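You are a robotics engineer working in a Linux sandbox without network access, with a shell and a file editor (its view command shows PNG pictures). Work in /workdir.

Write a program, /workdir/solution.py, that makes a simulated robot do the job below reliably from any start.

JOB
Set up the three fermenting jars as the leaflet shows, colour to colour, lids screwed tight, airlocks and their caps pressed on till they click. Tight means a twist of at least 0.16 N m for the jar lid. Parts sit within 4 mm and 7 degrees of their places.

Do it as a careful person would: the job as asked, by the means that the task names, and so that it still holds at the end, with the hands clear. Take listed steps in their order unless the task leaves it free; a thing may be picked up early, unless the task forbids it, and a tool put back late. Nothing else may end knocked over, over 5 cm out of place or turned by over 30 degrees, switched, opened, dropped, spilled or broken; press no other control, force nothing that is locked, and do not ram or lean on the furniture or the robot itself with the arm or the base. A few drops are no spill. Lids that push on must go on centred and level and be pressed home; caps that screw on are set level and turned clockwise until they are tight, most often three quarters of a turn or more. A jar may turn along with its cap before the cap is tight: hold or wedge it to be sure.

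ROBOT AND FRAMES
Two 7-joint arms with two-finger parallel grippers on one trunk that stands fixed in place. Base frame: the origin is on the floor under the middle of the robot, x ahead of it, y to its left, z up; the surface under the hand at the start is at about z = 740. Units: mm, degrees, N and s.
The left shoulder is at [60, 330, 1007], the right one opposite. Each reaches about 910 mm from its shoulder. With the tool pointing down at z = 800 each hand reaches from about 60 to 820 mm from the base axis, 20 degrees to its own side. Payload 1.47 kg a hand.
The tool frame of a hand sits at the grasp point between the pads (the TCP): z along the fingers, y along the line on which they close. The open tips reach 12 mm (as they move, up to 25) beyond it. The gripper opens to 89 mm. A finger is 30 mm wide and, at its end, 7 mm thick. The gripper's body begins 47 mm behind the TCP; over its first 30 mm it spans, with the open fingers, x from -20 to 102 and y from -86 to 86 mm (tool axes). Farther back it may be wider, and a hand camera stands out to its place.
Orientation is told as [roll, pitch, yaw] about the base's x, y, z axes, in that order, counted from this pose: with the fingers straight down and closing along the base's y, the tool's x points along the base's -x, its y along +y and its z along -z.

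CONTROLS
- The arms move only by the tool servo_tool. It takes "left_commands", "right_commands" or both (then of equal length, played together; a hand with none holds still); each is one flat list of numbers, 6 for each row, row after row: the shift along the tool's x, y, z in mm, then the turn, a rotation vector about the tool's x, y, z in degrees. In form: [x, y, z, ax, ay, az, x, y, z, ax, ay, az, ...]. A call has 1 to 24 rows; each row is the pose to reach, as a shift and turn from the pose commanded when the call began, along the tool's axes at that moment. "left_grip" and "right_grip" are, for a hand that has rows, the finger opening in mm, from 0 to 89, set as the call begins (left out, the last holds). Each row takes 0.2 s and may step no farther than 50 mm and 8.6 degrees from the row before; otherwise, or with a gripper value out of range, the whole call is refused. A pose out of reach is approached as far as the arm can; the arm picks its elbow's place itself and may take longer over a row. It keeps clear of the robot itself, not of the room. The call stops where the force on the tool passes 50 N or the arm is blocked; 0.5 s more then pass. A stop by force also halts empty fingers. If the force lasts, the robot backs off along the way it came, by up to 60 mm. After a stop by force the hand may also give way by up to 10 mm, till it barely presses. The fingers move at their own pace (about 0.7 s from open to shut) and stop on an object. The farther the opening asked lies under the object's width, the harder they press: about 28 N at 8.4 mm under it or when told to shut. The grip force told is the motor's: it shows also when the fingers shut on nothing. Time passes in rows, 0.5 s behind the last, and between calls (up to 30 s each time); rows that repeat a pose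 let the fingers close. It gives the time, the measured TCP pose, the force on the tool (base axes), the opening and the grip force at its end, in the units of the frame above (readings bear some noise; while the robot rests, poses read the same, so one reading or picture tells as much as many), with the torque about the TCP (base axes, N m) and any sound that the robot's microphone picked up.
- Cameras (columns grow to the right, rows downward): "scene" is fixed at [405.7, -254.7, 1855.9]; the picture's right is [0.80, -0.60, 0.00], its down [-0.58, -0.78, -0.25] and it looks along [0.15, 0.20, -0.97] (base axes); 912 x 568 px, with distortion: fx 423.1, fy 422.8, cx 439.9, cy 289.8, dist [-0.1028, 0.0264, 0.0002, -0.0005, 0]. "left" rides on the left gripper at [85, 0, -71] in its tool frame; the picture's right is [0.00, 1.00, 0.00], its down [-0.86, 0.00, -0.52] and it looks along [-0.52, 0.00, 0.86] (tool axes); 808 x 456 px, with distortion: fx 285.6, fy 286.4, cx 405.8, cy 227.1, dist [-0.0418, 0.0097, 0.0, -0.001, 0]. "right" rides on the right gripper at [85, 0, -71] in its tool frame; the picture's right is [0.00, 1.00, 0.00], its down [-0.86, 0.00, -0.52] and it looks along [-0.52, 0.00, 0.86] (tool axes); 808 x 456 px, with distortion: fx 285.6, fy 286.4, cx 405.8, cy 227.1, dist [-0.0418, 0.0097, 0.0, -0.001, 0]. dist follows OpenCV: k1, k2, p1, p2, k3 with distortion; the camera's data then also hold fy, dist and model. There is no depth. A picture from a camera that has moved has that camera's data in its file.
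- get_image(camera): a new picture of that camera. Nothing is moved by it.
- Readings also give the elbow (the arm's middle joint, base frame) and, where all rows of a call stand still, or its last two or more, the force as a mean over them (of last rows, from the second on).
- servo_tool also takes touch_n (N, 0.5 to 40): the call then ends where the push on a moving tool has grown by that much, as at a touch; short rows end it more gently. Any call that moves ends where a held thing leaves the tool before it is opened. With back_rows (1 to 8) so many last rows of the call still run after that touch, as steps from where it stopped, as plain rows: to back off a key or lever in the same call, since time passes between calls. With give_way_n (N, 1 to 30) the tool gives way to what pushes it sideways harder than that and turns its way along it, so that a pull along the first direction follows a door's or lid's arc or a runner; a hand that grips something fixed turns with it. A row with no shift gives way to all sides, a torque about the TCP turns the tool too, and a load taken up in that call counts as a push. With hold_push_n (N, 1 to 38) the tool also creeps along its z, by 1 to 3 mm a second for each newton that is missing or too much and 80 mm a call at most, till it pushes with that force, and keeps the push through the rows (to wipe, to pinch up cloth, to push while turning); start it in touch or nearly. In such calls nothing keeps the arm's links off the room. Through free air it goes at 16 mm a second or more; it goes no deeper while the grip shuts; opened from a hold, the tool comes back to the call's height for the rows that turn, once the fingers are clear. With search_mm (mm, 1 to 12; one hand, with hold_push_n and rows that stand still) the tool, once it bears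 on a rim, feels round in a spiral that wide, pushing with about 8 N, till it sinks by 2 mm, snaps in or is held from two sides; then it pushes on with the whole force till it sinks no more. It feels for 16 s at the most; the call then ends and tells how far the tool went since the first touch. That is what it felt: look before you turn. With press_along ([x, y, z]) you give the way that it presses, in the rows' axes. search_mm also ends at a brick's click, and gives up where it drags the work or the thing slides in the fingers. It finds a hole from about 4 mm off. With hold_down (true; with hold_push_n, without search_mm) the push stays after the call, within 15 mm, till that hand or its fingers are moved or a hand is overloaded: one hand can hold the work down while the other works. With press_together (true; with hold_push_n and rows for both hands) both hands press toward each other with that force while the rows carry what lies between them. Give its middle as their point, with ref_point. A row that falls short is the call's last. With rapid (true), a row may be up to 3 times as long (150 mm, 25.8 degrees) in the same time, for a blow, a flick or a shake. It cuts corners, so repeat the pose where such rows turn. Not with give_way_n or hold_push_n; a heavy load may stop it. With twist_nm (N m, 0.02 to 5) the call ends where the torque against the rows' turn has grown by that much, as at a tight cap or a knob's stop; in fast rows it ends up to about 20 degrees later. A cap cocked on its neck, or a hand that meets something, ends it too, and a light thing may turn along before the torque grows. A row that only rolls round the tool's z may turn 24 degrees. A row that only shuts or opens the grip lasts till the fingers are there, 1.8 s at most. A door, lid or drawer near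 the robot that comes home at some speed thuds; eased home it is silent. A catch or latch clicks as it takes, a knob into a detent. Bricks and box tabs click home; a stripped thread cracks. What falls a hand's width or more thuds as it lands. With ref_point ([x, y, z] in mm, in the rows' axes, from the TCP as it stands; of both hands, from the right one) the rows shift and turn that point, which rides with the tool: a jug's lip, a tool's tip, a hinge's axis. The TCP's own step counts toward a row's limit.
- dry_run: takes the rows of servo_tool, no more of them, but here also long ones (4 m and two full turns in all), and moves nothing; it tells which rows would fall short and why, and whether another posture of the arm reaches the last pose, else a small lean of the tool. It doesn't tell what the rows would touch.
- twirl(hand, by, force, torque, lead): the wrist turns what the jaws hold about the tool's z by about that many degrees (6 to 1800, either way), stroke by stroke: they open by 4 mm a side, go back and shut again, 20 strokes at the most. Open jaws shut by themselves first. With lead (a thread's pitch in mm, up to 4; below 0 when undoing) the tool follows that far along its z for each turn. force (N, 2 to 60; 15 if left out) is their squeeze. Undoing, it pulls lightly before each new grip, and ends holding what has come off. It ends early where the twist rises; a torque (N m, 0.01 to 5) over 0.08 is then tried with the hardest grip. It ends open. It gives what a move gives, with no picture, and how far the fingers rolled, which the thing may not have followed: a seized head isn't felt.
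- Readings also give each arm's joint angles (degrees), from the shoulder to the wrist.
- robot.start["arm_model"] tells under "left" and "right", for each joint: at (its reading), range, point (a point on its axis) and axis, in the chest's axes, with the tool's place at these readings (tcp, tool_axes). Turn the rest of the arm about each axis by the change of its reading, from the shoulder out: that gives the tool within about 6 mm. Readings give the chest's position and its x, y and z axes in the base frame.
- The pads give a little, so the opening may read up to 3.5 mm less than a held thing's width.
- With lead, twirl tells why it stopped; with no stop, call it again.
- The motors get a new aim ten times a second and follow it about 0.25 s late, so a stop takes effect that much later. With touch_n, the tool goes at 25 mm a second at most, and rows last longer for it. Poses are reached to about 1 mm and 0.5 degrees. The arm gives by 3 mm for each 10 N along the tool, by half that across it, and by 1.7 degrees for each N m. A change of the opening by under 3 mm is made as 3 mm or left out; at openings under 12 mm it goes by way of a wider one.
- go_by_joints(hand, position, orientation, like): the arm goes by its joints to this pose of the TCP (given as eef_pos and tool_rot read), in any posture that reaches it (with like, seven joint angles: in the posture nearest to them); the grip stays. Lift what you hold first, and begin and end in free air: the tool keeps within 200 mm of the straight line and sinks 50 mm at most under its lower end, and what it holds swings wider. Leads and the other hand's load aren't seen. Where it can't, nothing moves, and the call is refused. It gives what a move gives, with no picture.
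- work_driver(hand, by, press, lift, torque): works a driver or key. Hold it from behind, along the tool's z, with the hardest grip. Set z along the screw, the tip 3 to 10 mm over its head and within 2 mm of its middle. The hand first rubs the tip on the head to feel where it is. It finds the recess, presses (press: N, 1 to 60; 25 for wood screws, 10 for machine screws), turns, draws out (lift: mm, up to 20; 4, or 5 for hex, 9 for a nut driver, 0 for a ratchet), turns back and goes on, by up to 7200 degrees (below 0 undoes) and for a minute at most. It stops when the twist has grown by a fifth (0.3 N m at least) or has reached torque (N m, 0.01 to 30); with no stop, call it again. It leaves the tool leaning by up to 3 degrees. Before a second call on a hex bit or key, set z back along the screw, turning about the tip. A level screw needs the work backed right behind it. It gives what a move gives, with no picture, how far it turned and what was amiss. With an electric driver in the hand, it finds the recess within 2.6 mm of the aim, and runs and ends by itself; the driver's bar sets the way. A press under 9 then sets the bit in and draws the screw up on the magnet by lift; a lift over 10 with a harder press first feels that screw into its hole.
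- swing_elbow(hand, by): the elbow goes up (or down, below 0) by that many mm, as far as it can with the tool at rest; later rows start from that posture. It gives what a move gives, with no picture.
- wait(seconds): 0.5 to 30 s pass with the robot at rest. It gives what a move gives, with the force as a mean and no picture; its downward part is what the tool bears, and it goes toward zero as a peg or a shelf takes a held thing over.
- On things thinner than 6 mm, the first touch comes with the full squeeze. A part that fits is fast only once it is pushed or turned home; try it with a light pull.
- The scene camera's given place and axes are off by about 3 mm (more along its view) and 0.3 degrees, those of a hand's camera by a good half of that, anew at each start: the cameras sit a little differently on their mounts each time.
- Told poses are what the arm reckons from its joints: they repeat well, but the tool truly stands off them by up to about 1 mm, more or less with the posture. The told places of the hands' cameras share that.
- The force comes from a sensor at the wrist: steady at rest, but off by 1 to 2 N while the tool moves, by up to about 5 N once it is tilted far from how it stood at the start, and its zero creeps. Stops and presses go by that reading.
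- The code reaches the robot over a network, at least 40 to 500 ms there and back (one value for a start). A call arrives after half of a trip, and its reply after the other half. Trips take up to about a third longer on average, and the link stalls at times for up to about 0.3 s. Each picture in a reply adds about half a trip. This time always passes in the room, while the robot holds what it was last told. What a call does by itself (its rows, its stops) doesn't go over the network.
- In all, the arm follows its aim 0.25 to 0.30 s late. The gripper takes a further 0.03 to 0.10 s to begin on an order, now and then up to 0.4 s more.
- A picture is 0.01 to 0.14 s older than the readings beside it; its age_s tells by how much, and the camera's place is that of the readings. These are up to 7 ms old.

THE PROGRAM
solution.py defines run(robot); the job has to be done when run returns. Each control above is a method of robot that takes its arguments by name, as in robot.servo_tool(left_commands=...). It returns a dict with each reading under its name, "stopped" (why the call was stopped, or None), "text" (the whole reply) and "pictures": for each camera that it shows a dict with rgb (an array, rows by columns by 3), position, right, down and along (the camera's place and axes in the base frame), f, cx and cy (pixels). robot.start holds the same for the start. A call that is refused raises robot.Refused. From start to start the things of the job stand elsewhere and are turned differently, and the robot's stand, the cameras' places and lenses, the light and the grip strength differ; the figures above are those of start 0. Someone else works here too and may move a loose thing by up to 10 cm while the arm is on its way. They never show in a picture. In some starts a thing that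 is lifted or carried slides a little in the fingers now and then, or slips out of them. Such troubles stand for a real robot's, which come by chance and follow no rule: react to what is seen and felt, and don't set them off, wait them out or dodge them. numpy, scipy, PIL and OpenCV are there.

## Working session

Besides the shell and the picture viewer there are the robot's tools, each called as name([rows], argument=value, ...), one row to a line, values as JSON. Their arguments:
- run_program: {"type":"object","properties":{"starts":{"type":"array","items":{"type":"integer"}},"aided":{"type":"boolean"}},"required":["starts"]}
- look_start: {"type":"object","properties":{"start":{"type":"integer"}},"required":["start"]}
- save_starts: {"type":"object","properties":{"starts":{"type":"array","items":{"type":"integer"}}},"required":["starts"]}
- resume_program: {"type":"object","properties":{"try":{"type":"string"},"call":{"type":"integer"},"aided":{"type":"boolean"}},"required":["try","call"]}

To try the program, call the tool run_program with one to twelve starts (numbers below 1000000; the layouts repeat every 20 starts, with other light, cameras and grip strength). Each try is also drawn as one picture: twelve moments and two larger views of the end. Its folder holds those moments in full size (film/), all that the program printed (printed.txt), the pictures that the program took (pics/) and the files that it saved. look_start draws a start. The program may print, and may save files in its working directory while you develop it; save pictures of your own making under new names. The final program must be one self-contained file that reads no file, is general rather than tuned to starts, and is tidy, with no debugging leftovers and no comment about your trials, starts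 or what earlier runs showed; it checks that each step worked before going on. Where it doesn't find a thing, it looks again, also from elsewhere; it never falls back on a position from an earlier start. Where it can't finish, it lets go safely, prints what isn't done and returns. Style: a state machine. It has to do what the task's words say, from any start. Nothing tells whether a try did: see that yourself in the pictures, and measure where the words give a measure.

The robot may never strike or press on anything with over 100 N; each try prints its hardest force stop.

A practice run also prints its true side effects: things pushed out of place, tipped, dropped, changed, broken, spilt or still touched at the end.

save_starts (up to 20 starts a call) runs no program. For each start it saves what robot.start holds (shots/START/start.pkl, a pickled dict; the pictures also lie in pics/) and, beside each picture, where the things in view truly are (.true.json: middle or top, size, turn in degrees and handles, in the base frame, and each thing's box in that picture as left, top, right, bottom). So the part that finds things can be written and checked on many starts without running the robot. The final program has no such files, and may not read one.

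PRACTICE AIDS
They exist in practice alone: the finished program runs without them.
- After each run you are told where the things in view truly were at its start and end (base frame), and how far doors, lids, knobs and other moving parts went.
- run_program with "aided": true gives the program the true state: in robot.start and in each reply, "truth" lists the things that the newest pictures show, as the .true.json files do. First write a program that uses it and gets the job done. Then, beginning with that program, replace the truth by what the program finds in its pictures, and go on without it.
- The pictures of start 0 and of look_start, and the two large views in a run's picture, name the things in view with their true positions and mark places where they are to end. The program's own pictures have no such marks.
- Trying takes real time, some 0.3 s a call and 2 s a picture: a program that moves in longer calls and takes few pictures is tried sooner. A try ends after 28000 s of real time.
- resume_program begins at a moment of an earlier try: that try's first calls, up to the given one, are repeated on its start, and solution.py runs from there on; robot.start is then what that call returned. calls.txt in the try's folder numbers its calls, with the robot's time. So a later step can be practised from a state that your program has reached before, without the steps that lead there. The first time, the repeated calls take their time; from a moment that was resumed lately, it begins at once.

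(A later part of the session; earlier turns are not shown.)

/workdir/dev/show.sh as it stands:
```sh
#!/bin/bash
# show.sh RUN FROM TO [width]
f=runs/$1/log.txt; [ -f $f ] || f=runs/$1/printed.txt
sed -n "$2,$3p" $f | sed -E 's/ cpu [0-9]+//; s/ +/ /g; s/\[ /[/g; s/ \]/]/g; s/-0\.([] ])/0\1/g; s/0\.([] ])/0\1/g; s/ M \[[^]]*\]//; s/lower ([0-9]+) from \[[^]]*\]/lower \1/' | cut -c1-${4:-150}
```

```bash
cd /workdir; n=$(grep -n 'did not click' runs/018_start15/log.txt | head -1 | cut -d: -f1); dev/show.sh 018_start15 $((n-24)) $((n+22)) 160; echo; n=$(grep -n 'fingers missed' runs/018_start16/log.txt | head -1 | cut -d: -f1); dev/show.sh 018_start16 $((n-7)) $((n+12)) 160; grep -n 'force on\|50 N' runs/018_start16/log.txt
```

```text
 lower 5 to [-0.3 0.1 -0.4] touch False F [-0.3 0 0.2] o 32.9
 897 grasp l [497.9 178.7 787.] yaw 165 lean 0 o 18.9 j [10, 16, 9, 130, -5, 34, 8]
 902 carry l [594.2 -12.3 959.8] yaw 148 lean 0 o 18.9 j [22, 35, 16, 71, -9, 75, 6]
 x74 in hand bell [0.2 0.2 1. 0 0.2 0] score 0.57
 x74 measure green airlock True 0.32 moved [-0.1 -0.8 0] [0 0 0]
 lower 4 to [0.2 -0.1 -0.3] touch False part-goal [0.2 0.1 17.7] F [0 -0.2 0.2] o 18.9
 908 seat l [594.9 -12.8 928.6] yaw 148 lean 0 o 18.9 j [22, 36, 16, 74, -10, 71, 6]
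 x75 sits bell True 0.37
 913 verify l [595. -12.6 962.8] yaw 148 lean 0 o 28.1 j [23, 35, 16, 70, -9, 77, 6]
== 913 orange cap at [524.6 -324. 745.8] -> orange airlock: right w 39.4 cost 0.2 leans [0, 0] psi [14, -1]
 x76 measure orange cap True 0.55 moved [0.6 0.4 0] [0 0 0]
 920 approach r [525.2 -324.4 831.5] yaw -165 lean 0 o 52.9 j [-1, 10, 2, 128, -1, 41, -14]
 lower 5 to [-0.2 -0.1 0.1] touch False F [-0.4 -0.4 0] o 52.9
 927 grasp r [525.1 -323.7 766.9] yaw -165 lean 0 o 39.2 j [-1, 19, 2, 130, -1, 31, -14]
 931 carry r [596. -165.4 940] yaw -164 lean 0 o 39.2 j [9, 19, 9, 98, -3, 64, 3]
 x77 in hand orange cap [0.1 0.1 0.9 0 -1.5 0] score 0.52
 x77 measure stand True 0.41 moved [1.1 0.6 0] [0 0 0.1]
 x77 measure orange airlock True 0.31 moved [0.2 0 0] [0 0 0]
 lower 12 to [1.9 0.4 19.1] touch True part-goal [2. 0.4 3.1] F [-0.8 -0.7 1.] o 39.2
 936 seat r [598.1 -164.3 922.7] yaw -164 lean 2 o 39.2 j [9, 19, 9, 101, -4, 59, 3]
 x78 measure orange cap True 0.49 moved [-0.2 -0.1 0.2] [0 0 0]
 lower 5 to [0.4 0.2 12.5] touch True F [-0.4 -0.4 1.3] o 16.3
 lower 28 to [2.4 -0.2 28.5] touch True F [-1.6 -1.1 2.4] o 13.3
 lower 38 to [3.6 -0.8 36.5] touch True F [-2.4 -1.1 5.4] o 17.8
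Trouble: the orange cap did not click
 958 recover r [597.1 -165.2 988.7] yaw -164 lean 0 o 15.9 j [9, 17, 9, 91, -3, 72, 3]
 x79 measure orange cap True 0.49 moved [-0.4 0.3 0.2] [0 0 0]
 lower 5 to [0 -0.1 12.1] touch True F [-0.6 -0.4 0.7] o 15.9
 lower 28 to [1.3 -0.6 28.2] touch True F [-0.2 -1.2 2.1] o 6.3
 lower 38 to [3.6 0 37.4] touch True F [-0.8 -0.5 2.6] o 12.9
Trouble: the orange cap did not click
 977 recover r [596.2 -164.5 988.6] yaw -164 lean 0 o 15.9 j [10, 17, 9, 92, -3, 71, 3]
 x80 measure orange cap True 0.49 moved [0.1 0.1 0.1] [0 0 0]
 lower 5 to [-0.1 0.1 12.] touch True F [-0.5 -0.6 1.] o 15.9
 lower 28 to [0.5 0.1 27.8] touch True F [-1.7 -0.1 2.6] o 15.9
 lower 38 to [3.4 0.7 38.1] touch True F [-0.2 -0.1 1.2] o 15.5
 994 press r [595.9 -164.6 976.5] yaw -164 lean 0 o 16.3 j [10, 17, 9, 94, -3, 69, 3]
 x81 sits orange cap True 0.51
 996 verify r [596. -164.4 973.5] yaw -164 lean 0 o 16.3 j [10, 18, 9, 94, -3, 69, 3]
== 996 purple cap at [447.3 -46.3 745.8] -> purple airlock: right w 39.4 cost 0.2 leans [0, 0] psi [9, 6]
 x82 measure purple cap True 0.64 moved [1. 0.5 0] [0 0 0]
 1000 approach r [446.8 -45.9 831.8] yaw -135 lean 0 o 53.3 j [19, 14, 18, 125, -6, 42, -4]
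 lower 5 to [0.7 0.4 0.3] touch False F [-0.5 -0.1 0.1] o 53.3
 1006 grasp r [449. -45.4 767.1] yaw -135 lean 0 o 39.2 j [20, 22, 16, 126, -11, 33, -1]
 1010 carry r [597.2 -88.3 939.8] yaw -149 lean 0 o 39.2 j [14, 25, 13, 89, -6, 67, -3]
 x83 in hand purple cap [-0.3 0 0.5 0 -1.4 0] score 0.48
 x83 measure purple airlock True 0.11 moved [-0.2 0 0.1] [0 0 0]

 x25 sits carrot jar True 0.31
 224 verify l [579.7 -100.8 897.9] yaw 88 lean 0 o 65.5 j [44, 47, -7, 60, 6, 73, -56]
== 224 weight at [512.9 432.9 752.6] -> cabbage jar: left w 13.8 cost 0.0 leans [0, 0] psi [2, 11]
 x26 measure weight True 0.55 moved [0.9 -0.6 0] [0 0 0]
 x26 measure weight True 0.34 moved [2. -0.3 0] [0 0 0]
 230 approach l [512. 432.6 846.2] yaw -165 lean 0 o 27.5 j [28, 11, -41, 128, 10, 43, -5]
 lower 5 to [-0.3 -0.5 -0.3] touch False F [0.4 0 0.3] o 27.5
Trouble: the fingers missed the weight
 242 recover l [513.8 432. 845.5] yaw -165 lean 0 o 22.5 j [26, 12, -40, 127, 11, 44, -6]
== 242 weight at [513.8 432.3 752.6] -> cabbage jar: left w 13.8 cost 0.0 leans [0, 0] psi [2, 11]
 x27 measure weight False 0.00 moved [0 0 0] [0 0 0]
 seek weight [431. 475.] 0.35
Trouble: the weight, or something beside it, has been moved
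 248 recover l [513.9 432.3 911.3] yaw -165 lean 0 o 27.5 j [28, 4, -41, 123, 3, 54, 0]
== 248 weight at [430.9 474.9 752.6] -> cabbage jar: left w 13.8 cost 0.0 leans [0, 0] psi [-6, 11]
 x28 measure weight True 0.52 moved [-0.1 0.4 0] [0 0 0]
 250 approach l [430.1 473.8 845.5] yaw -165 lean 0 o 27.5 j [23, -3, -44, 142, -3, 41, -4]
 lower 5 to [0.2 0.4 0.2] touch False F [0.7 -0.1 0.5] o 27.5
 257 grasp l [431. 475.6 780.9] yaw -165 lean 0 o 14.1 j [24, 10, -44, 144, 16, 29, -18]
 264 carry l [587.2 51.3 882.5] yaw 163 lean 0 o 14.1 j [44, 30, -20, 92, 12, 59, 3]
289:      * ['stopped in row 17 (left hand): the force on the tool passed its limit at 50 N (the readings are from after the stop); the commanded pose is now the me']
```

```bash
cd /workdir && wc -l src/* && cat build.sh && cat dev/sub.py && cat dev/show.sh && ls runs 2>/dev/null | tail -30; ls
```

```text
  117 src/a_base.py
  265 src/b_shapes.py
  404 src/c_vision.py
  217 src/d_world.py
  355 src/e_arm.py
  229 src/f_plan.py
  429 src/g_job.py
 2016 total
#!/bin/bash
# build.sh [dev [skip steps]]
cd /workdir
cat src/[a-g]_*.py > solution.py
if [ "$1" = dev ]; then echo -e "\n\nSKIP_STEPS = [$2]" >> solution.py; cat dev/footer.py >> solution.py; fi
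python3 -m py_compile solution.py && python3 -m pyflakes solution.py 2>/dev/null; wc -l solution.py
def sub(path, pairs):
    path='/workdir/src/'+path; s=open(path).read()
    for a,b in pairs:
        assert s.count(a)==1,(path,a,s.count(a))
        s=s.replace(a,b)
    open(path,'w').write(s)
def between(path, start, end, text):
    path='/workdir/src/'+path; s=open(path).read(); assert s.count(start)==1,(start,s.count(start))
    i=s.index(start); j=s.index(end,i+len(start)) if end else len(s)
    open(path,'w').write(s[:i]+text+s[j:])
#!/bin/bash
# show.sh RUN FROM TO [width]
f=runs/$1/log.txt; [ -f $f ] || f=runs/$1/printed.txt
sed -n "$2,$3p" $f | sed -E 's/ cpu [0-9]+//; s/ +/ /g; s/\[ /[/g; s/ \]/]/g; s/-0\.([] ])/0\1/g; s/0\.([] ])/0\1/g; s/ M \[[^]]*\]//; s/lower ([0-9]+) from \[[^]]*\]/lower \1/' | cut -c1-${4:-150}
013_start6
013_start7
013_start8
014_start1
014_start10
014_start3
014_start4
014_start5
014_start7
014_start8
014_start9
015_start11
015_start12
015_start13
015_start14
015_start2
015_start6
016_start0
016_start9
017_start0
017_start9
018_start13
018_start14
018_start15
018_start16
018_start17
018_start18
018_start19
018_start22
018_start6
__pycache__
build.sh
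dev
dump.py
pics
runs
shots
solution.py
src
start0
```

```bash
cd /workdir && cat src/e_arm*
```

```text
# ---------------------------------------------------------------- an arm

FLANGE, WRIST_OFFSET, ARM_LENGTH = 247.0, 76.0, 648.5
REACH_MARGIN = 6.0
PLAIN_POSTURE = [0, -5, 0, 115, 0, 70, 0]
IN_HAND = np.array([0.3, 0.1, 0.3, 0.1, 0.8, 0.1])
BODY = np.vstack([skin(piece, 16) for piece in BODY_PIECES]
                 + [dots(46, -back, 12) for back in range(160, 300, 22)])

# Poses of the tool in a part's frame, with the fingers shut to a width across its axis.
Grips = namedtuple("Grips", "width poses")


@cache
def hand_points(opening):
    return np.vstack([BODY, *(skin(piece, 8) for piece in finger_pieces(opening))])


def placed(frames, points):
    """The points as each of the frames carries them (frames x points x 3)."""
    frames = np.asarray(frames)
    return points @ frames[..., :3, :3].swapaxes(-1, -2) + frames[..., None, :3, 3]


def line(start, end, step, sweep=None):
    """Poses from one to another, a step apart at most, turning by the sweep about the vertical."""
    (yaw, lean), (end_yaw, end_lean) = yaw_and_lean(start[:3, :3]), yaw_and_lean(end[:3, :3])
    sweep = wrap(end_yaw - yaw) if sweep is None else sweep
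    shift = end[:3, 3] - start[:3, 3]
    count = int(1 + max(norm(shift) / step, np.hypot(sweep, norm(end_lean - lean)) / 7.5))
    return [pose(start[:3, 3] + share * shift,
                 tool_axes(yaw + share * sweep, lean + share * (end_lean - lean)))
            for share in np.arange(1, count + 1) / count]


class Linkage:
    """The joints of an arm: what it reaches, and how it will move to get there."""

    def __init__(self, start, side):
        model = start["arm_model"][side]
        chest = pose(start["chest position"], orthogonal(np.transpose(start["chest axes"])))
        self.sign = 1 if side == "left" else -1
        self.places = apply(chest, model["point"])
        self.axes = unit(np.array(model["axis"]) @ chest[:3, :3].T)
        self.tool = chest @ pose(model["tcp"], orthogonal(np.transpose(model["tool_axes"])))
        self.readings, self.limits = np.array(model["at"]), np.array(model["range"]).T
        self.shoulder = self.places[0]

    def to_flange(self, frames):
        return frames[..., :3, 3] - FLANGE * frames[..., :3, 2] - self.shoulder

    def spare_reach(self, frames):
        span = self.to_flange(frames)
        along = np.sum(span * frames[..., :3, 2], -1)
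        across = np.sqrt(np.sum(span ** 2, -1) - along ** 2)
        return ARM_LENGTH - np.hypot(along, across - WRIST_OFFSET)

    def twist(self, frames):
        """About how far the wrist is turned from the middle of its range."""
        x, z = frames[..., :3, 0], frames[..., :3, 2]
        level = x - (z - UP) * (x[..., 2] / (z[..., 2] - 1 - 1e-9))[..., None]
        return wrap(heading(level) - heading(self.to_flange(frames)))

    def within_reach(self, frame):
        """The pose, leant outward and at last drawn inward till the arm reaches it."""
        outward = unit(self.to_flange(frame) * (1, 1, 0))
        lean = pose(axes=turn(0.5 * np.cross(outward, UP)))
        while self.spare_reach(frame) < REACH_MARGIN - 1:
            if angle_between(frame[:3, 2], -UP) < 60:
                frame = pose(frame[:3, 3], (lean @ frame)[:3, :3])
            else:
                frame = shifted(frame, -outward)
        return frame

    def untwisted(self, frame, limit=135):
        twist = self.twist(frame)
        return pose(frame[:3, 3], turn(UP * (np.clip(twist, -limit, limit) - twist)) @ frame[:3, :3])

    def chain(self, joints):
        """The tool's pose, and the places and the axes of the joints, at given readings."""
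        axes, shift, places, directions = np.eye(3), np.zeros(3), [], []
        turns = turn(self.axes * (joints - self.readings)[:, None])
        for place, axis, own in zip(self.places, self.axes, turns):
            places.append(axes @ place + shift)
            directions.append(axes @ axis)
            axes = axes @ own
            shift = places[-1] - axes @ place
        return pose(shift, axes) @ self.tool, np.array(places), np.array(directions)

    def elbow_swing(self, places):
        """The elbow's angle from its highest place, the way it swings, and its radius."""
        span = unit(places[4] - self.shoulder)
        out = places[3] - self.shoulder
        out = out - span * (out @ span)
        top = unit(UP - span * span[2])
        angle = np.degrees(np.arctan2(np.cross(out, top) @ span, out @ top))
        return angle, unit(np.cross(span, out)), norm(out)

    def follow(self, joints, goal, plain):
        """The joints after the least motion to a pose nearby, kept to the plain posture or not."""
        for _ in range(3):
            tool, places, axes = self.chain(joints)
            effects = np.vstack([np.cross(axes, tool[:3, 3] - places).T, 300 * axes.T,
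                                 30 * plain * np.eye(7)[2]])
            errors = np.r_[goal[:3, 3] - tool[:3, 3],
                           300 * np.radians(turn_vector(goal[:3, :3] @ tool[:3, :3].T)),
                           30 * plain * np.radians(np.clip(-joints[2], -4, 4))]
            damped = effects @ effects.T + 15 ** 2 * np.eye(7)
            joints = joints + np.degrees(effects.T @ np.linalg.solve(damped, errors))
        return joints

    def forearm(self, joints):
        """The middles of balls, 50 mm in radius, that cover the wrist and the forearm."""
        _, places, axes = self.chain(joints)
        along = unit(places[3] - places[4])
        along = axes[4] * np.sign(axes[4] @ along)
        return [places[4] + back * along + aside * axes[5]
                for back in range(0, 340, 55) for aside in (-45, 0, 45)]


class Arm:
    """An arm with its hand and camera, and what the hand holds."""

    def __init__(self, robot, side, world):
        self.robot, self.side, self.world = robot, side, world
        self.linkage, self.camera = Linkage(robot.start, side), Camera()
        self.sign = self.linkage.sign
        self.load = self.hold = None
        self.width, self.clicked = 0.0, False
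        self.read(robot.start)
        self.aim = self.at

    def read(self, reply):
        side = self.side
        axes = Rotation.from_euler("xyz", reply[side + "_tool_rot"], degrees=True).as_matrix()
        self.at = pose(reply[side + "_eef_pos"], axes @ TOOL_DOWN)
        self.joints = np.array(reply[side + "_joint angles"])
        self.opening, self.force = reply[side + "_opening"], np.array(reply[side + "_wrist_force"])
        self.clicked |= any(word in str(reply.get("heard")) for word in ("snap", "click"))
        if self.load:
            self.load.pose = self.at @ self.hold
        return reply

    def servo(self, frames, grip=None, **options):
        """Plays poses as rows. Tells why it was stopped, if it was."""
        rows = np.concatenate([step_between(self.aim, frame) for frame in frames])
        options[self.side + "_commands"] = rows.tolist()
        if grip is not None:
            options[self.side + "_grip"] = float(np.clip(grip, 0, 89))
        stopped = self.read(self.robot.servo_tool(**options))["stopped"]
        self.aim = self.at if stopped else frames[-1]
        return stopped

    def move(self, frames, grip=None):
        """Follows poses through free air, and keeps the elbow up and away from the room."""
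        while frames:
            self.raise_elbow()
            rows = frames[:self.safe_rows(frames[:22])]
            frames = frames[len(rows):]
            stopped = self.servo(rows + rows[-1:] * (0 if frames else 2), grip)
            if not (stopped or frames) and 3 < self.shortfall() < 15:
                self.aim = self.at
                stopped = self.servo(line(self.aim, rows[-1], 20) + rows[-1:] * 2)
            if stopped or self.shortfall() > (15 if frames else 5):
                self.aim = self.at
                raise Trouble(f"the {self.side} arm did not get there ({stopped})")

    def shortfall(self):
        return norm(self.at[:3, 3] - self.aim[:3, 3])

    def raise_elbow(self):
        places = self.linkage.chain(self.joints)[1]
        angle, _, radius = self.linkage.elbow_swing(places)
        if abs(angle) > 30 or self.sign * places[3, 1] > 410:
            drop = radius * (1 - np.cos(np.radians(angle)))
            self.read(self.robot.swing_elbow(hand=self.side, by=float(drop + 10)))

    def safe_rows(self, frames):
        joints = self.joints
        for count, frame in enumerate(frames):
            joints = self.linkage.follow(joints, frame, plain=False)
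            places = self.linkage.chain(joints)[1]
            if count and (abs(self.linkage.elbow_swing(places)[0]) > 45
                          or self.sign * places[3, 1] > 450):
                return count
        return len(frames)

    def outline(self):
        """Points all over the hand and its load, in the tool's frame."""
        points = hand_points(round(self.opening))
        return np.vstack([points, apply(self.hold, self.load.shape.points)]) if self.load else points

    def route(self, goal, step=40.0):
        """Poses that lead up, across above everything, and down to the goal."""
        linkage, start = self.linkage, self.aim
        wrist = self.sign * self.joints[6]
        sweep = (linkage.twist(goal) - wrist - wrap(linkage.twist(start) - wrist)
                 + heading(linkage.to_flange(goal)) - heading(linkage.to_flange(start)))
        ends = [start, goal]
        while True:
            across = [linkage.within_reach(frame) for frame in [ends[0], *line(*ends, step, sweep)]]
            points = placed(across, self.outline()[::3]).reshape(-1, 3)
            lack = np.max(self.world.roof(points, self.load) - points[:, 2])
            if lack < 2:
                break
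            level = min(end[2, 3] for end in ends) + min(lack, 25)
            ends = [shifted(end, UP * max(level - end[2, 3], 0)) for end in ends]
        way = line(start, ends[0], step) + across if ends[0][2, 3] > start[2, 3] else across[1:]
        if ends[1][2, 3] > goal[2, 3]:
            near = shifted(goal, UP * min(ends[1][2, 3] - goal[2, 3], 50))
            way += [ends[1], *line(ends[1], near, step), *line(near, goal, 18)]
        return self.rows_through(way)

    def rows_through(self, frames):
        way = [self.aim, *map(self.linkage.within_reach, frames)]
        return [row for here, there in zip(way, way[1:]) for row in line(here, there, 48)]

    def reaches(self, goal):
        """Whether the joints allow the way to a pose, with the forearm clear of things."""
        joints, balls = self.joints, []
        for frame in self.route(goal):
            joints = self.linkage.follow(joints, frame, plain=True)
            miss = step_between(self.linkage.chain(joints)[0], frame)
            low, high = self.linkage.limits
            if norm(miss) > 8 or np.any(joints < low + 8) or np.any(joints > high - 12) or joints[5] < 10:
                return False
            balls += self.linkage.forearm(joints)
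        balls = np.array(balls)
        return balls[:, 2].min() > TABLE + 55 and all(
            thing.distance(balls).min() > 50 for thing in self.world.known(self.load))

    def go(self, goal, grip=None):
        self.move(self.route(goal, 32.0 if self.load else 45.0), grip)

    def step_to(self, goal):
        if self.linkage.spare_reach(goal) < 0:
            raise Trouble(f"the {self.side} arm is too short")
        self.move(line(self.aim, goal, 20))

    def rise(self, by):
        self.move(self.rows_through(line(self.aim, shifted(self.aim, UP * by), 20)))

    def back_off(self):
        """Rises a little from wherever the hand has come to rest, even if it leans on something."""
        self.aim = self.at
        self.servo([shifted(self.aim, UP * 12)] * 3)
        self.aim = self.at

    def lower(self, goal, force, step=4.0):
        """Goes straight down to a pose, or till it touches with a force. Tells whether it did."""
        self.aim = self.at
        depth = self.at[2, 3] - goal[2, 3]
        frames = line(shifted(goal, UP * depth), goal, max(step, depth / 21))
        stopped = self.servo(frames + frames[-1:], touch_n=force)
        if stopped and "as much as was asked" in stopped:
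            self.aim = shifted(goal, UP * (self.at[2, 3] - goal[2, 3]))
        elif stopped:
            raise Trouble(f"the {self.side} hand was stopped ({stopped})")
        return bool(stopped)

    def press(self):
        """Presses straight down, more firmly each time, till something clicks."""
        for force in (28, 38):
            if not self.clicked and not self.lower(shifted(self.aim, -force * UP), force, step=1.0):
                self.servo([shifted(self.aim, UP * (self.at[2, 3] - self.aim[2, 3]))] * 2)

    def drag(self, by):
        """Draws what lies under the fingertips along the table."""
        frames = line(self.aim, shifted(self.aim, by), 2)
        self.servo([self.aim] * 4 + frames + frames[-1:] * 3, hold_push_n=7,
                   press_along=(-self.aim[2, :3]).tolist())
        self.aim = self.at
        self.let_go()

    def twirl(self, by, torque):
        """Turns what is between the fingers. Tells how far, and whether it ended at the torque."""
        reply = self.robot.twirl(hand=self.side, by=by, force=25, torque=torque, lead=3 * np.sign(by))
        self.read(reply)
        self.aim = self.at
        return abs(reply.get("fingers rolled", 0)), "torque asked" in str(reply["stopped"])

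        self.servo([self.aim] * 2, opening)

    def take(self, part, grip, width):
        self.width = width
        self.set_grip(width - 10)
        if not self.holds():
            self.set_grip(max(self.opening, width) + 9)
            raise Trouble(f"the fingers missed the {part.name}")
        self.load, self.hold = part, inverse(grip)

    @property
    def grips(self):
        return Grips(self.width, inverse(self.hold)[None])

    def holds(self):
        return max(self.width - 5, 1.2) < self.opening < self.width + 3.5

    def let_go(self):
        self.load = None
        self.set_grip(self.opening + 9)

    def check_load(self, shot):
        """Finds how the load sits in the fingers. Tells how far it has slid or turned."""
        part, axes, others = self.load, self.at[:3, :3], self.world.known(self.load)
        if not self.holds():
            raise Trouble(f"the {part.name} has left the fingers")
        slides = np.array([(x, 0, z) for x in range(-12, 13) for z in range(-8, 17)]) @ axes.T
        pads, angles = self.at @ pose(15 * UP), np.arange(-24, 25, 4)
        frames = [nudged(pads, (0, 0, 0, 0, angle, 0)) @ inverse(pads) @ part.pose for angle in angles]
        table = np.array([edge_scores([shot], part.shape, frame, others, slides) for frame in frames])
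        table -= 0.008 * np.abs(slides[:, 2]) + 0.025 * norm(slides[:, :2]) + 0.01 * np.abs(angles)[:, None]
        angle, slide = np.unravel_index(table.argmax(), table.shape)
        part.pose = shifted(frames[angle], slides[slide])
        adjust([(part, [shot], IN_HAND)], others, axes=axes)
        before, self.hold = self.hold, inverse(self.at) @ part.pose
        return norm(step_between(inverse(before), inverse(self.hold)))

    def look(self):
        self.aim = self.at
        picture = self.robot.get_image(camera=self.side)["pictures"][self.side]
        return Shot(picture, self.camera, self.opening)

    def view(self, point, yaw=None):
        """Takes a picture with the tool pointing down, at a point or as near above it as is safe."""
        yaw = yaw_and_lean(self.aim[:3, :3])[0] if yaw is None else yaw
        frame = self.linkage.within_reach(self.linkage.untwisted(pose(point, tool_axes(yaw))))
        points = apply(frame, self.outline())
        lack = np.max(self.world.roof(points, self.load) - points[:, 2], initial=0)
        self.go(shifted(frame, UP * lack))
        return self.look()

    def views_around(self, point, height):
        """Pictures of a place from three sides."""
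        ahead = heading(point - self.linkage.shoulder) + 180
        return [self.view(np.r_[point[:2], TABLE + height], ahead + twist) for twist in (-120, 0, 120)]

    def straighten(self):
        """Brings the arm back to the plain posture, with its elbow over the line to the hand."""
        place = [480, 280 * self.sign, 1070]
        self.go(pose(place, tool_axes(180)))
        with suppress(self.robot.Refused):
            self.read(self.robot.go_by_joints(hand=self.side, position=place, orientation=[0, 0, 180],
                                              like=PLAIN_POSTURE))
        self.aim = self.at

    def park(self):
        goal = pose((470, 460 * self.sign, 1010), tool_axes(180 + 18 * self.sign))
        if norm(self.aim[:3, 3] - goal[:3, 3]) > 20:
            if abs(self.joints[2]) > 55:
                self.straighten()
            self.go(goal)
```

```bash
cd /workdir && cat src/g_job*
```

```text
# ---------------------------------------------------------------- the job

SURVEY = ((680, 380, 90), (620, 100, 90), (600, 70, 270), (680, 390, 270), (450, 290, 180))
TIGHT = 0.24
LEAST_TURN = 180.0
PATIENCE = 10


@dataclass(eq=False)
class Task:
    """One of some like parts is to go to a place on a support, after an earlier task."""

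    parts: list
    support: Thing
    offset: tuple
    fitting: Fitting
    after: "Task" = None
    part: Thing = None
    placed: bool = False
    fast: bool = False
    done: bool = False
    turned: float = 0.0
    misses: int = 0
    doubts: int = 0
    searches: int = 0
    troubles: int = 0

    @property
    def goal(self):
        return self.support.pose @ pose(self.offset)

    @property
    def open(self):
        return not self.done and self.troubles < PATIENCE and (self.after is None or self.after.done)


def leaflet_steps(world):
    """The tasks, step by step as the leaflet orders them."""
    columns = []
    for colour, jar, lid, cup, cap in zip(COLOURS, world.jars, world.lids, world.cups, world.caps):
        column = [Task([jar], world.stand, (POCKETS[colour], 0, 12), JAR_FITTING),
                  Task(world.weights, jar, (0, 0, 47.5), WEIGHT_FITTING),
                  Task([lid], jar, (0, 0, 64), LID_FITTING),
                  Task([cup], lid, (0, 0, 13.2), CUP_FITTING),
                  Task(world.bells, cup, (0, 0, 33.5), BELL_FITTING),
                  Task([cap], cup, (0, 0, 63), CAP_FITTING)]
        for earlier, later in zip(column, column[1:]):
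            later.after = earlier
        columns.append(column)
    return [*zip(*columns), [Task([world.slate], world.stand, (SLOT, 0, 12), SLATE_FITTING)],
            [Task([world.tamper], world.stand, (HOLE, 0, 12), TAMPER_FITTING)]]


class Job:
    """The state machine. Each state does one thing, checks it and returns the next state."""

    def __init__(self, robot):
        self.robot, self.world = robot, World()
        self.arms = [Arm(robot, side, self.world) for side in ("left", "right")]
        self.planner = Planner(self.world, self.arms)
        self.steps = leaflet_steps(self.world)
        self.arm, self.task = self.arms[0], None
        self.choice = self.spot = self.last_seen = None
        self.righting = self.suspect = self.reviewed = self.inspected = False
        self.surveys = 0

    def run(self):
        state = self.survey
        while state:
            try:
                state = state()
            except (Trouble, self.robot.Refused) as trouble:
                print("Trouble:", trouble)
                state = self.after_trouble(state)

    def after_trouble(self, state):
        if state == self.finish:
            return self.report
        if self.task is None:
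            return self.survey if self.surveys < 4 else self.finish
        self.task.troubles += 1
        return self.recover if self.task.troubles < PATIENCE + 3 else self.finish

    def use(self, arm):
        """Gives an arm the table to itself."""
        for other in self.arms:
            if other is not arm:
                other.park()
        if abs(arm.joints[2]) > 65 and not arm.load:
            arm.straighten()
        self.arm = arm
        return arm

    def scan(self):
        """Pictures of the whole table, from other places each time."""
        shift, shots = 45 * towards(140 * self.surveys) * (self.surveys > 0) + (0, -30, 0), []
        self.surveys += 1
        for arm in self.arms:
            self.use(arm).set_grip(89)
            shots += [arm.view(shift * (0.5, 1, 0) + (x, y * arm.sign, 1000), yaw * arm.sign)
                      for x, y, yaw in SURVEY]
        return shots

    def find_stand(self, support):
        """Measures the stand and a part on it anew, from three sides."""
        shots = self.arm.views_around(self.world.stand.middle, 240)
        self.world.follow(self.world.stand, shots)
        self.world.locate(support, shots)

    def locate(self, support, shot):
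        if not self.world.locate(support, [shot]) and self.task.doubts < 2:
            self.task.doubts += 1
            self.find_stand(support)
            raise Trouble("the stand is not where it was")

    def note_placed(self, frame):
        task = self.task
        task.part.pose, task.placed, task.turned = frame, True, 0.0
        task.fast = not (task.fitting.screws or task.fitting.top)
        self.world.on_stand.append(task.part)

    def lose(self, part):
        self.last_seen, part.pose = part.middle, None

    def refute(self, part):
        part.refuted.append(part.pose)
        self.lose(part)

    # States that find things.

    def survey(self):
        world = self.world
        for arm in self.arms:
            arm.straighten()
        shots = self.scan()
        world.table = Chart(shots, world.table, []).table_area()
        world.seek_all(shots)
        if world.stand.pose is None:
            raise Trouble("the stand is not to be seen")
        for arm in self.arms[::-1]:
            shots += self.use(arm).views_around(world.stand.middle, 160)
            world.calibrate([shot for shot in shots if shot.camera is arm.camera])
        world.seek_all(shots)
        for part in world.known(world.leaflet, world.stand):
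            others = world.known(part)
            snap(part, best_shots(shots, part.shape, part.pose, others, 2), others)
        return self.choose

    def search(self):
        """Looks for a missing part near its last place, all over the table, and where it belongs."""
        world, task, place, self.last_seen = self.world, self.task, self.last_seen, None
        if place is not None:
            arm = min(self.arms, key=lambda arm: norm(place - arm.linkage.shoulder))
            self.use(arm).set_grip(89)
            shots, area = arm.views_around(place, 220), square(place, 300)
        elif task.searches < 2:
            task.searches += 1
            shots, area = self.scan(), None
        elif task.searches == 2 and task.part and task.part.pose is None:
            task.searches += 1
            self.note_placed(task.goal)
            return self.verify
        else:
            task.troubles = PATIENCE
            return self.choose
        world.review(shots, area)
        self.reviewed = True
        return self.choose

    # States that bring a part to its place.

    def choose(self):
        """Takes up the next task. Within a step the far pockets come first."""
        if self.last_seen is not None:
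            return self.search
        for step in self.steps:
            tasks = [task for task in step if task.open]
            if tasks:
                self.task = min(tasks, key=lambda task: (task.troubles // 4, -task.goal[0, 3]))
                return self.fasten if self.task.placed else self.plan
        return self.finish if self.inspected else self.inspect

    def plan(self):
        task, world = self.task, self.world
        parts = [part for part in task.parts if part.pose is not None and part not in world.on_stand]
        if not parts:
            return self.search
        task.searches = 0
        plans = [(self.planner.plan(task, part), part) for part in parts]
        plans = [plan for plan in plans if plan[0]]
        if not plans:
            task.part = parts[task.troubles % len(parts)]
            if self.reviewed:
                return self.drag
            self.lose(task.part)
            return self.choose
        self.reviewed = False
        self.choice, task.part = min(plans, key=lambda plan: plan[0].cost + 10 * plan[1].fallen)
        self.spot, self.righting, self.suspect = self.choice.spot, task.part.fallen, False
        return self.approach

    def drag(self):
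        """Draws a part that no grip can take away from what is next to it."""
        part, self.reviewed = self.task.part, False
        choice, shift = self.planner.drag(part)
        if choice is None:
            raise Trouble(f"no hand gets at the {part.name}")
        arm, frame = self.use(choice.arm), choice.frames[0]
        arm.go(shifted(frame, UP * 20), choice.width)
        self.lose(part)
        if arm.lower(shifted(frame, -6 * UP), 3, step=2):
            arm.drag(shift)
        arm.rise(HOVER)
        self.task.troubles += 1
        return self.choose

    def approach(self):
        """Hovers over the part and looks whether it, and what lies around it, has been moved."""
        part, choice = self.task.part, self.choice
        arm, planned = self.use(choice.arm), choice.frames[0]
        arm.go(shifted(planned, UP * HOVER), choice.width + PLAY)
        shot = arm.look()
        if not self.world.follow(part, [shot]):
            self.refute(part)
            raise Trouble(f"the {part.name} is gone")
        self.world.refresh(shot, part)
        snap(part, [shot], self.world.known(part))
        frame = nearest_stance(part.shape, part.pose, planned @ inverse(choice.grip)) @ choice.grip
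        if (norm(step_between(planned, frame)) > 9
                or self.planner.room([frame], choice.width + PLAY, [part])[0] < 1):
            raise Trouble(f"the {part.name}, or something beside it, has been moved")
        choice.frames[0] = frame
        return self.grasp

    def grasp(self):
        arm, part, frame = self.arm, self.task.part, self.choice.frames[0]
        arm.step_to(shifted(frame, UP * 40))
        if arm.lower(frame, 5):
            if arm.at[2, 3] > frame[2, 3] + 2:
                self.refute(part)
                raise Trouble(f"something is in the way of taking the {part.name}")
            arm.rise(2)
        arm.take(part, self.choice.grip, self.choice.width)
        if arm.opening > arm.width + 1.5 and self.task.troubles < 3:
            arm.let_go()
            raise Trouble(f"the {part.name} sat askew in the fingers")
        return self.carry if self.spot is None else self.set_down

    def set_down(self):
        """Leaves the part on a free spot, from where a better grip can take it."""
        arm, part = self.arm, self.arm.load
        if self.spot is None:
            self.spot = self.planner.resting_place(arm)
        arm.go(shifted(self.spot @ inverse(arm.hold), UP * 22))
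        shot = arm.look()
        slide = arm.check_load(shot)
        self.world.refresh(shot, part)
        if slide > 6 and self.task.open:
            self.spot = None
            raise Trouble(f"the {part.name} has slid in the fingers")
        frame = nearest_stance(part.shape, self.spot, part.pose) @ inverse(arm.hold)
        arm.step_to(shifted(frame, UP * 10))
        arm.lower(shifted(frame, -6 * UP), 4, step=2)
        arm.let_go()
        part.pose, self.spot = frame @ arm.hold, None
        if self.suspect:
            self.refute(part)
        elif part.tipped > 10 or self.righting:
            part.refuted = [turned_about(part.pose, part.middle, 180)] if part.fallen else []
            self.task.troubles += 1
            self.lose(part)
        arm.rise(HOVER)
        return self.choose

    def carry(self):
        arm, task, fitting = self.arm, self.task, self.task.fitting
        choice = self.planner.choose(self.planner.leaving(task, task.part, arm.grips), only=arm)
        if choice is None or arm.width != fitting.grips.width:
            task.troubles += 1
            return self.set_down
        arm.go(shifted(choice.frames[0], UP * (fitting.entry - fitting.drop + 12)))
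        return self.seat

    def seat(self):
        """Sees how part and place lie to each other, and lowers the part in by touch."""
        arm, task, part, fitting = self.arm, self.task, self.task.part, self.task.fitting
        shot = arm.look()
        if arm.check_load(shot) > 8:
            raise Trouble(f"the {part.name} has slid in the fingers")
        self.locate(task.support, shot)
        aside = 0.75 * np.sqrt(task.misses) * towards(137.5 * task.misses)
        frame = shifted(nearest_stance(part.shape, task.goal, part.pose), aside) @ inverse(arm.hold)
        arm.step_to(shifted(frame, UP * (fitting.entry + 5)))
        arm.clicked = False
        touched = arm.lower(shifted(frame, UP * (fitting.drop or -4 - fitting.touch)), fitting.touch, step=2)
        if part.pose[2, 3] > task.goal[2, 3] + fitting.seated or not (touched or fitting.drop):
            task.misses += 1
            arm.rise(task.goal[2, 3] + fitting.entry + 12 - part.pose[2, 3])
            if task.misses % 4:
                return self.seat
            self.suspect = task.misses % 8 == 0
            self.find_stand(task.support)
            raise Trouble(f"the {part.name} does not go in")
        if fitting.push:
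            arm.press()
        elif fitting.drop and touched:
            arm.rise(1.5)
        return self.release

    def release(self):
        arm, task, part = self.arm, self.task, self.task.part
        arm.let_go()
        height = part.pose[2, 3] - task.goal[2, 3] if task.fitting.screws else 0
        self.note_placed(nearest_stance(part.shape, task.goal, part.pose) @ pose(UP * height))
        task.fast |= arm.clicked and not task.fitting.screws
        arm.rise(HOVER)
        return self.fasten

    # States that make a part fast and check it.

    def fasten(self):
        if self.task.fast:
            return self.verify
        return self.screw if self.task.fitting.screws else self.press

    def hover_over_part(self, grips, play):
        """Brings a hand over a part on the stand. Gives the pose at which it meets the part."""
        part = self.task.part
        choice = self.planner.choose(self.planner.options(part, part.pose, grips, play, 12), rather=self.arm)
        if choice is None:
            raise Trouble(f"no hand gets at the {part.name}")
        arm = self.use(choice.arm)
        arm.go(shifted(choice.frames[0], UP * 45), grips.width + play)
        self.locate(part, arm.look())
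        return nearest_stance(part.shape, part.pose, choice.frames[0] @ inverse(choice.grip)) @ choice.grip

    def screw(self):
        task, lid = self.task, self.task.part
        frame = self.hover_over_part(LID_SCREWING, 9)
        arm = self.arm
        arm.step_to(shifted(frame, UP * 20))
        if arm.lower(frame, 5) and arm.at[2, 3] > frame[2, 3] + 2:
            raise Trouble(f"something is in the way of turning the {lid.name}")
        turned, tight = arm.twirl(720, TIGHT)
        task.turned += turned
        if tight and task.turned < LEAST_TURN:
            arm.twirl(-task.turned - 45, 2 * TIGHT)
            arm.set_grip(LID_SCREWING.width + 9)
            task.turned = 0.0
            raise Trouble(f"the {lid.name} jammed early")
        lid.pose[2, 3], task.fast = task.goal[2, 3], tight
        arm.rise(HOVER)
        if not tight:
            raise Trouble(f"the {lid.name} is not tight yet")
        return self.verify

    def press(self):
        """Presses the part home from above with the fingertips."""
        task = self.task
        opening = 24 if task.fitting.push else 16
        frame = self.hover_over_part(grips(opening, task.fitting.top, TILTS[:5], aside=15), 0)
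        arm = self.arm
        arm.step_to(shifted(frame, UP * 11))
        arm.clicked = False
        arm.lower(shifted(frame, -4 * UP), 5, step=2)
        arm.press()
        task.fast = arm.clicked or task.troubles > 1
        arm.rise(40)
        if not task.fast:
            raise Trouble(f"the {task.part.name} did not click")
        return self.verify

    def verify(self):
        """Looks whether the part sits in its place; if it seems not to, also from other sides."""
        arm, task, part, world = self.arm, self.task, self.task.part, self.world
        above = part.middle + UP * (part.shape.middle[2] + 70)
        around = [task.support] if task.fitting.drop else []
        if not (world.sits(part, [arm.view(above)], *around)
                or world.sits(part, arm.views_around(above, above[2] - TABLE), *around)):
            world.on_stand.remove(part)
            task.placed = False
            if not world.measure(part, [arm.look()], FREE):
                self.lose(part)
            raise Trouble(f"the {part.name} does not sit in its place")
        task.done = task.fast
        return self.choose

    def inspect(self):
        """Looks over the stand once more, and takes up again what is not done or no longer sits."""
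        self.inspected = True
        shots = self.arm.views_around(self.world.stand.middle, 260)
        for task in itertools.chain(*self.steps[-3:]):
            task.done = task.done and self.world.sits(task.part, shots)
        for task in itertools.chain(*self.steps):
            task.troubles, task.searches = min(task.troubles, PATIENCE // 2), 0
        return self.choose

    # States that end a trouble, or the job.

    def recover(self):
        arm = self.arm
        arm.back_off()
        if arm.load and not arm.holds():
            self.lose(arm.load)
            arm.load = None
        if arm.load:
            return self.carry if self.task.open and self.spot is None and not self.suspect else self.set_down
        if arm.at[2, 3] < TABLE + 220:
            arm.rise(HOVER - 12)
        return self.choose

    def finish(self):
        arm = self.arm
        if arm.load:
            arm.lower(shifted(arm.at, UP * (TABLE - arm.at[2, 3])), 4)
            arm.let_go()
        for arm in (arm, *self.arms):
            arm.park()
        return self.report

    def report(self):
        for task in (task for step in self.steps for task in step if not task.done):
            print(f"Not done: the {task.parts[0].name} for the {task.support.name}.")


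def run(robot):
    Job(robot).run()
```

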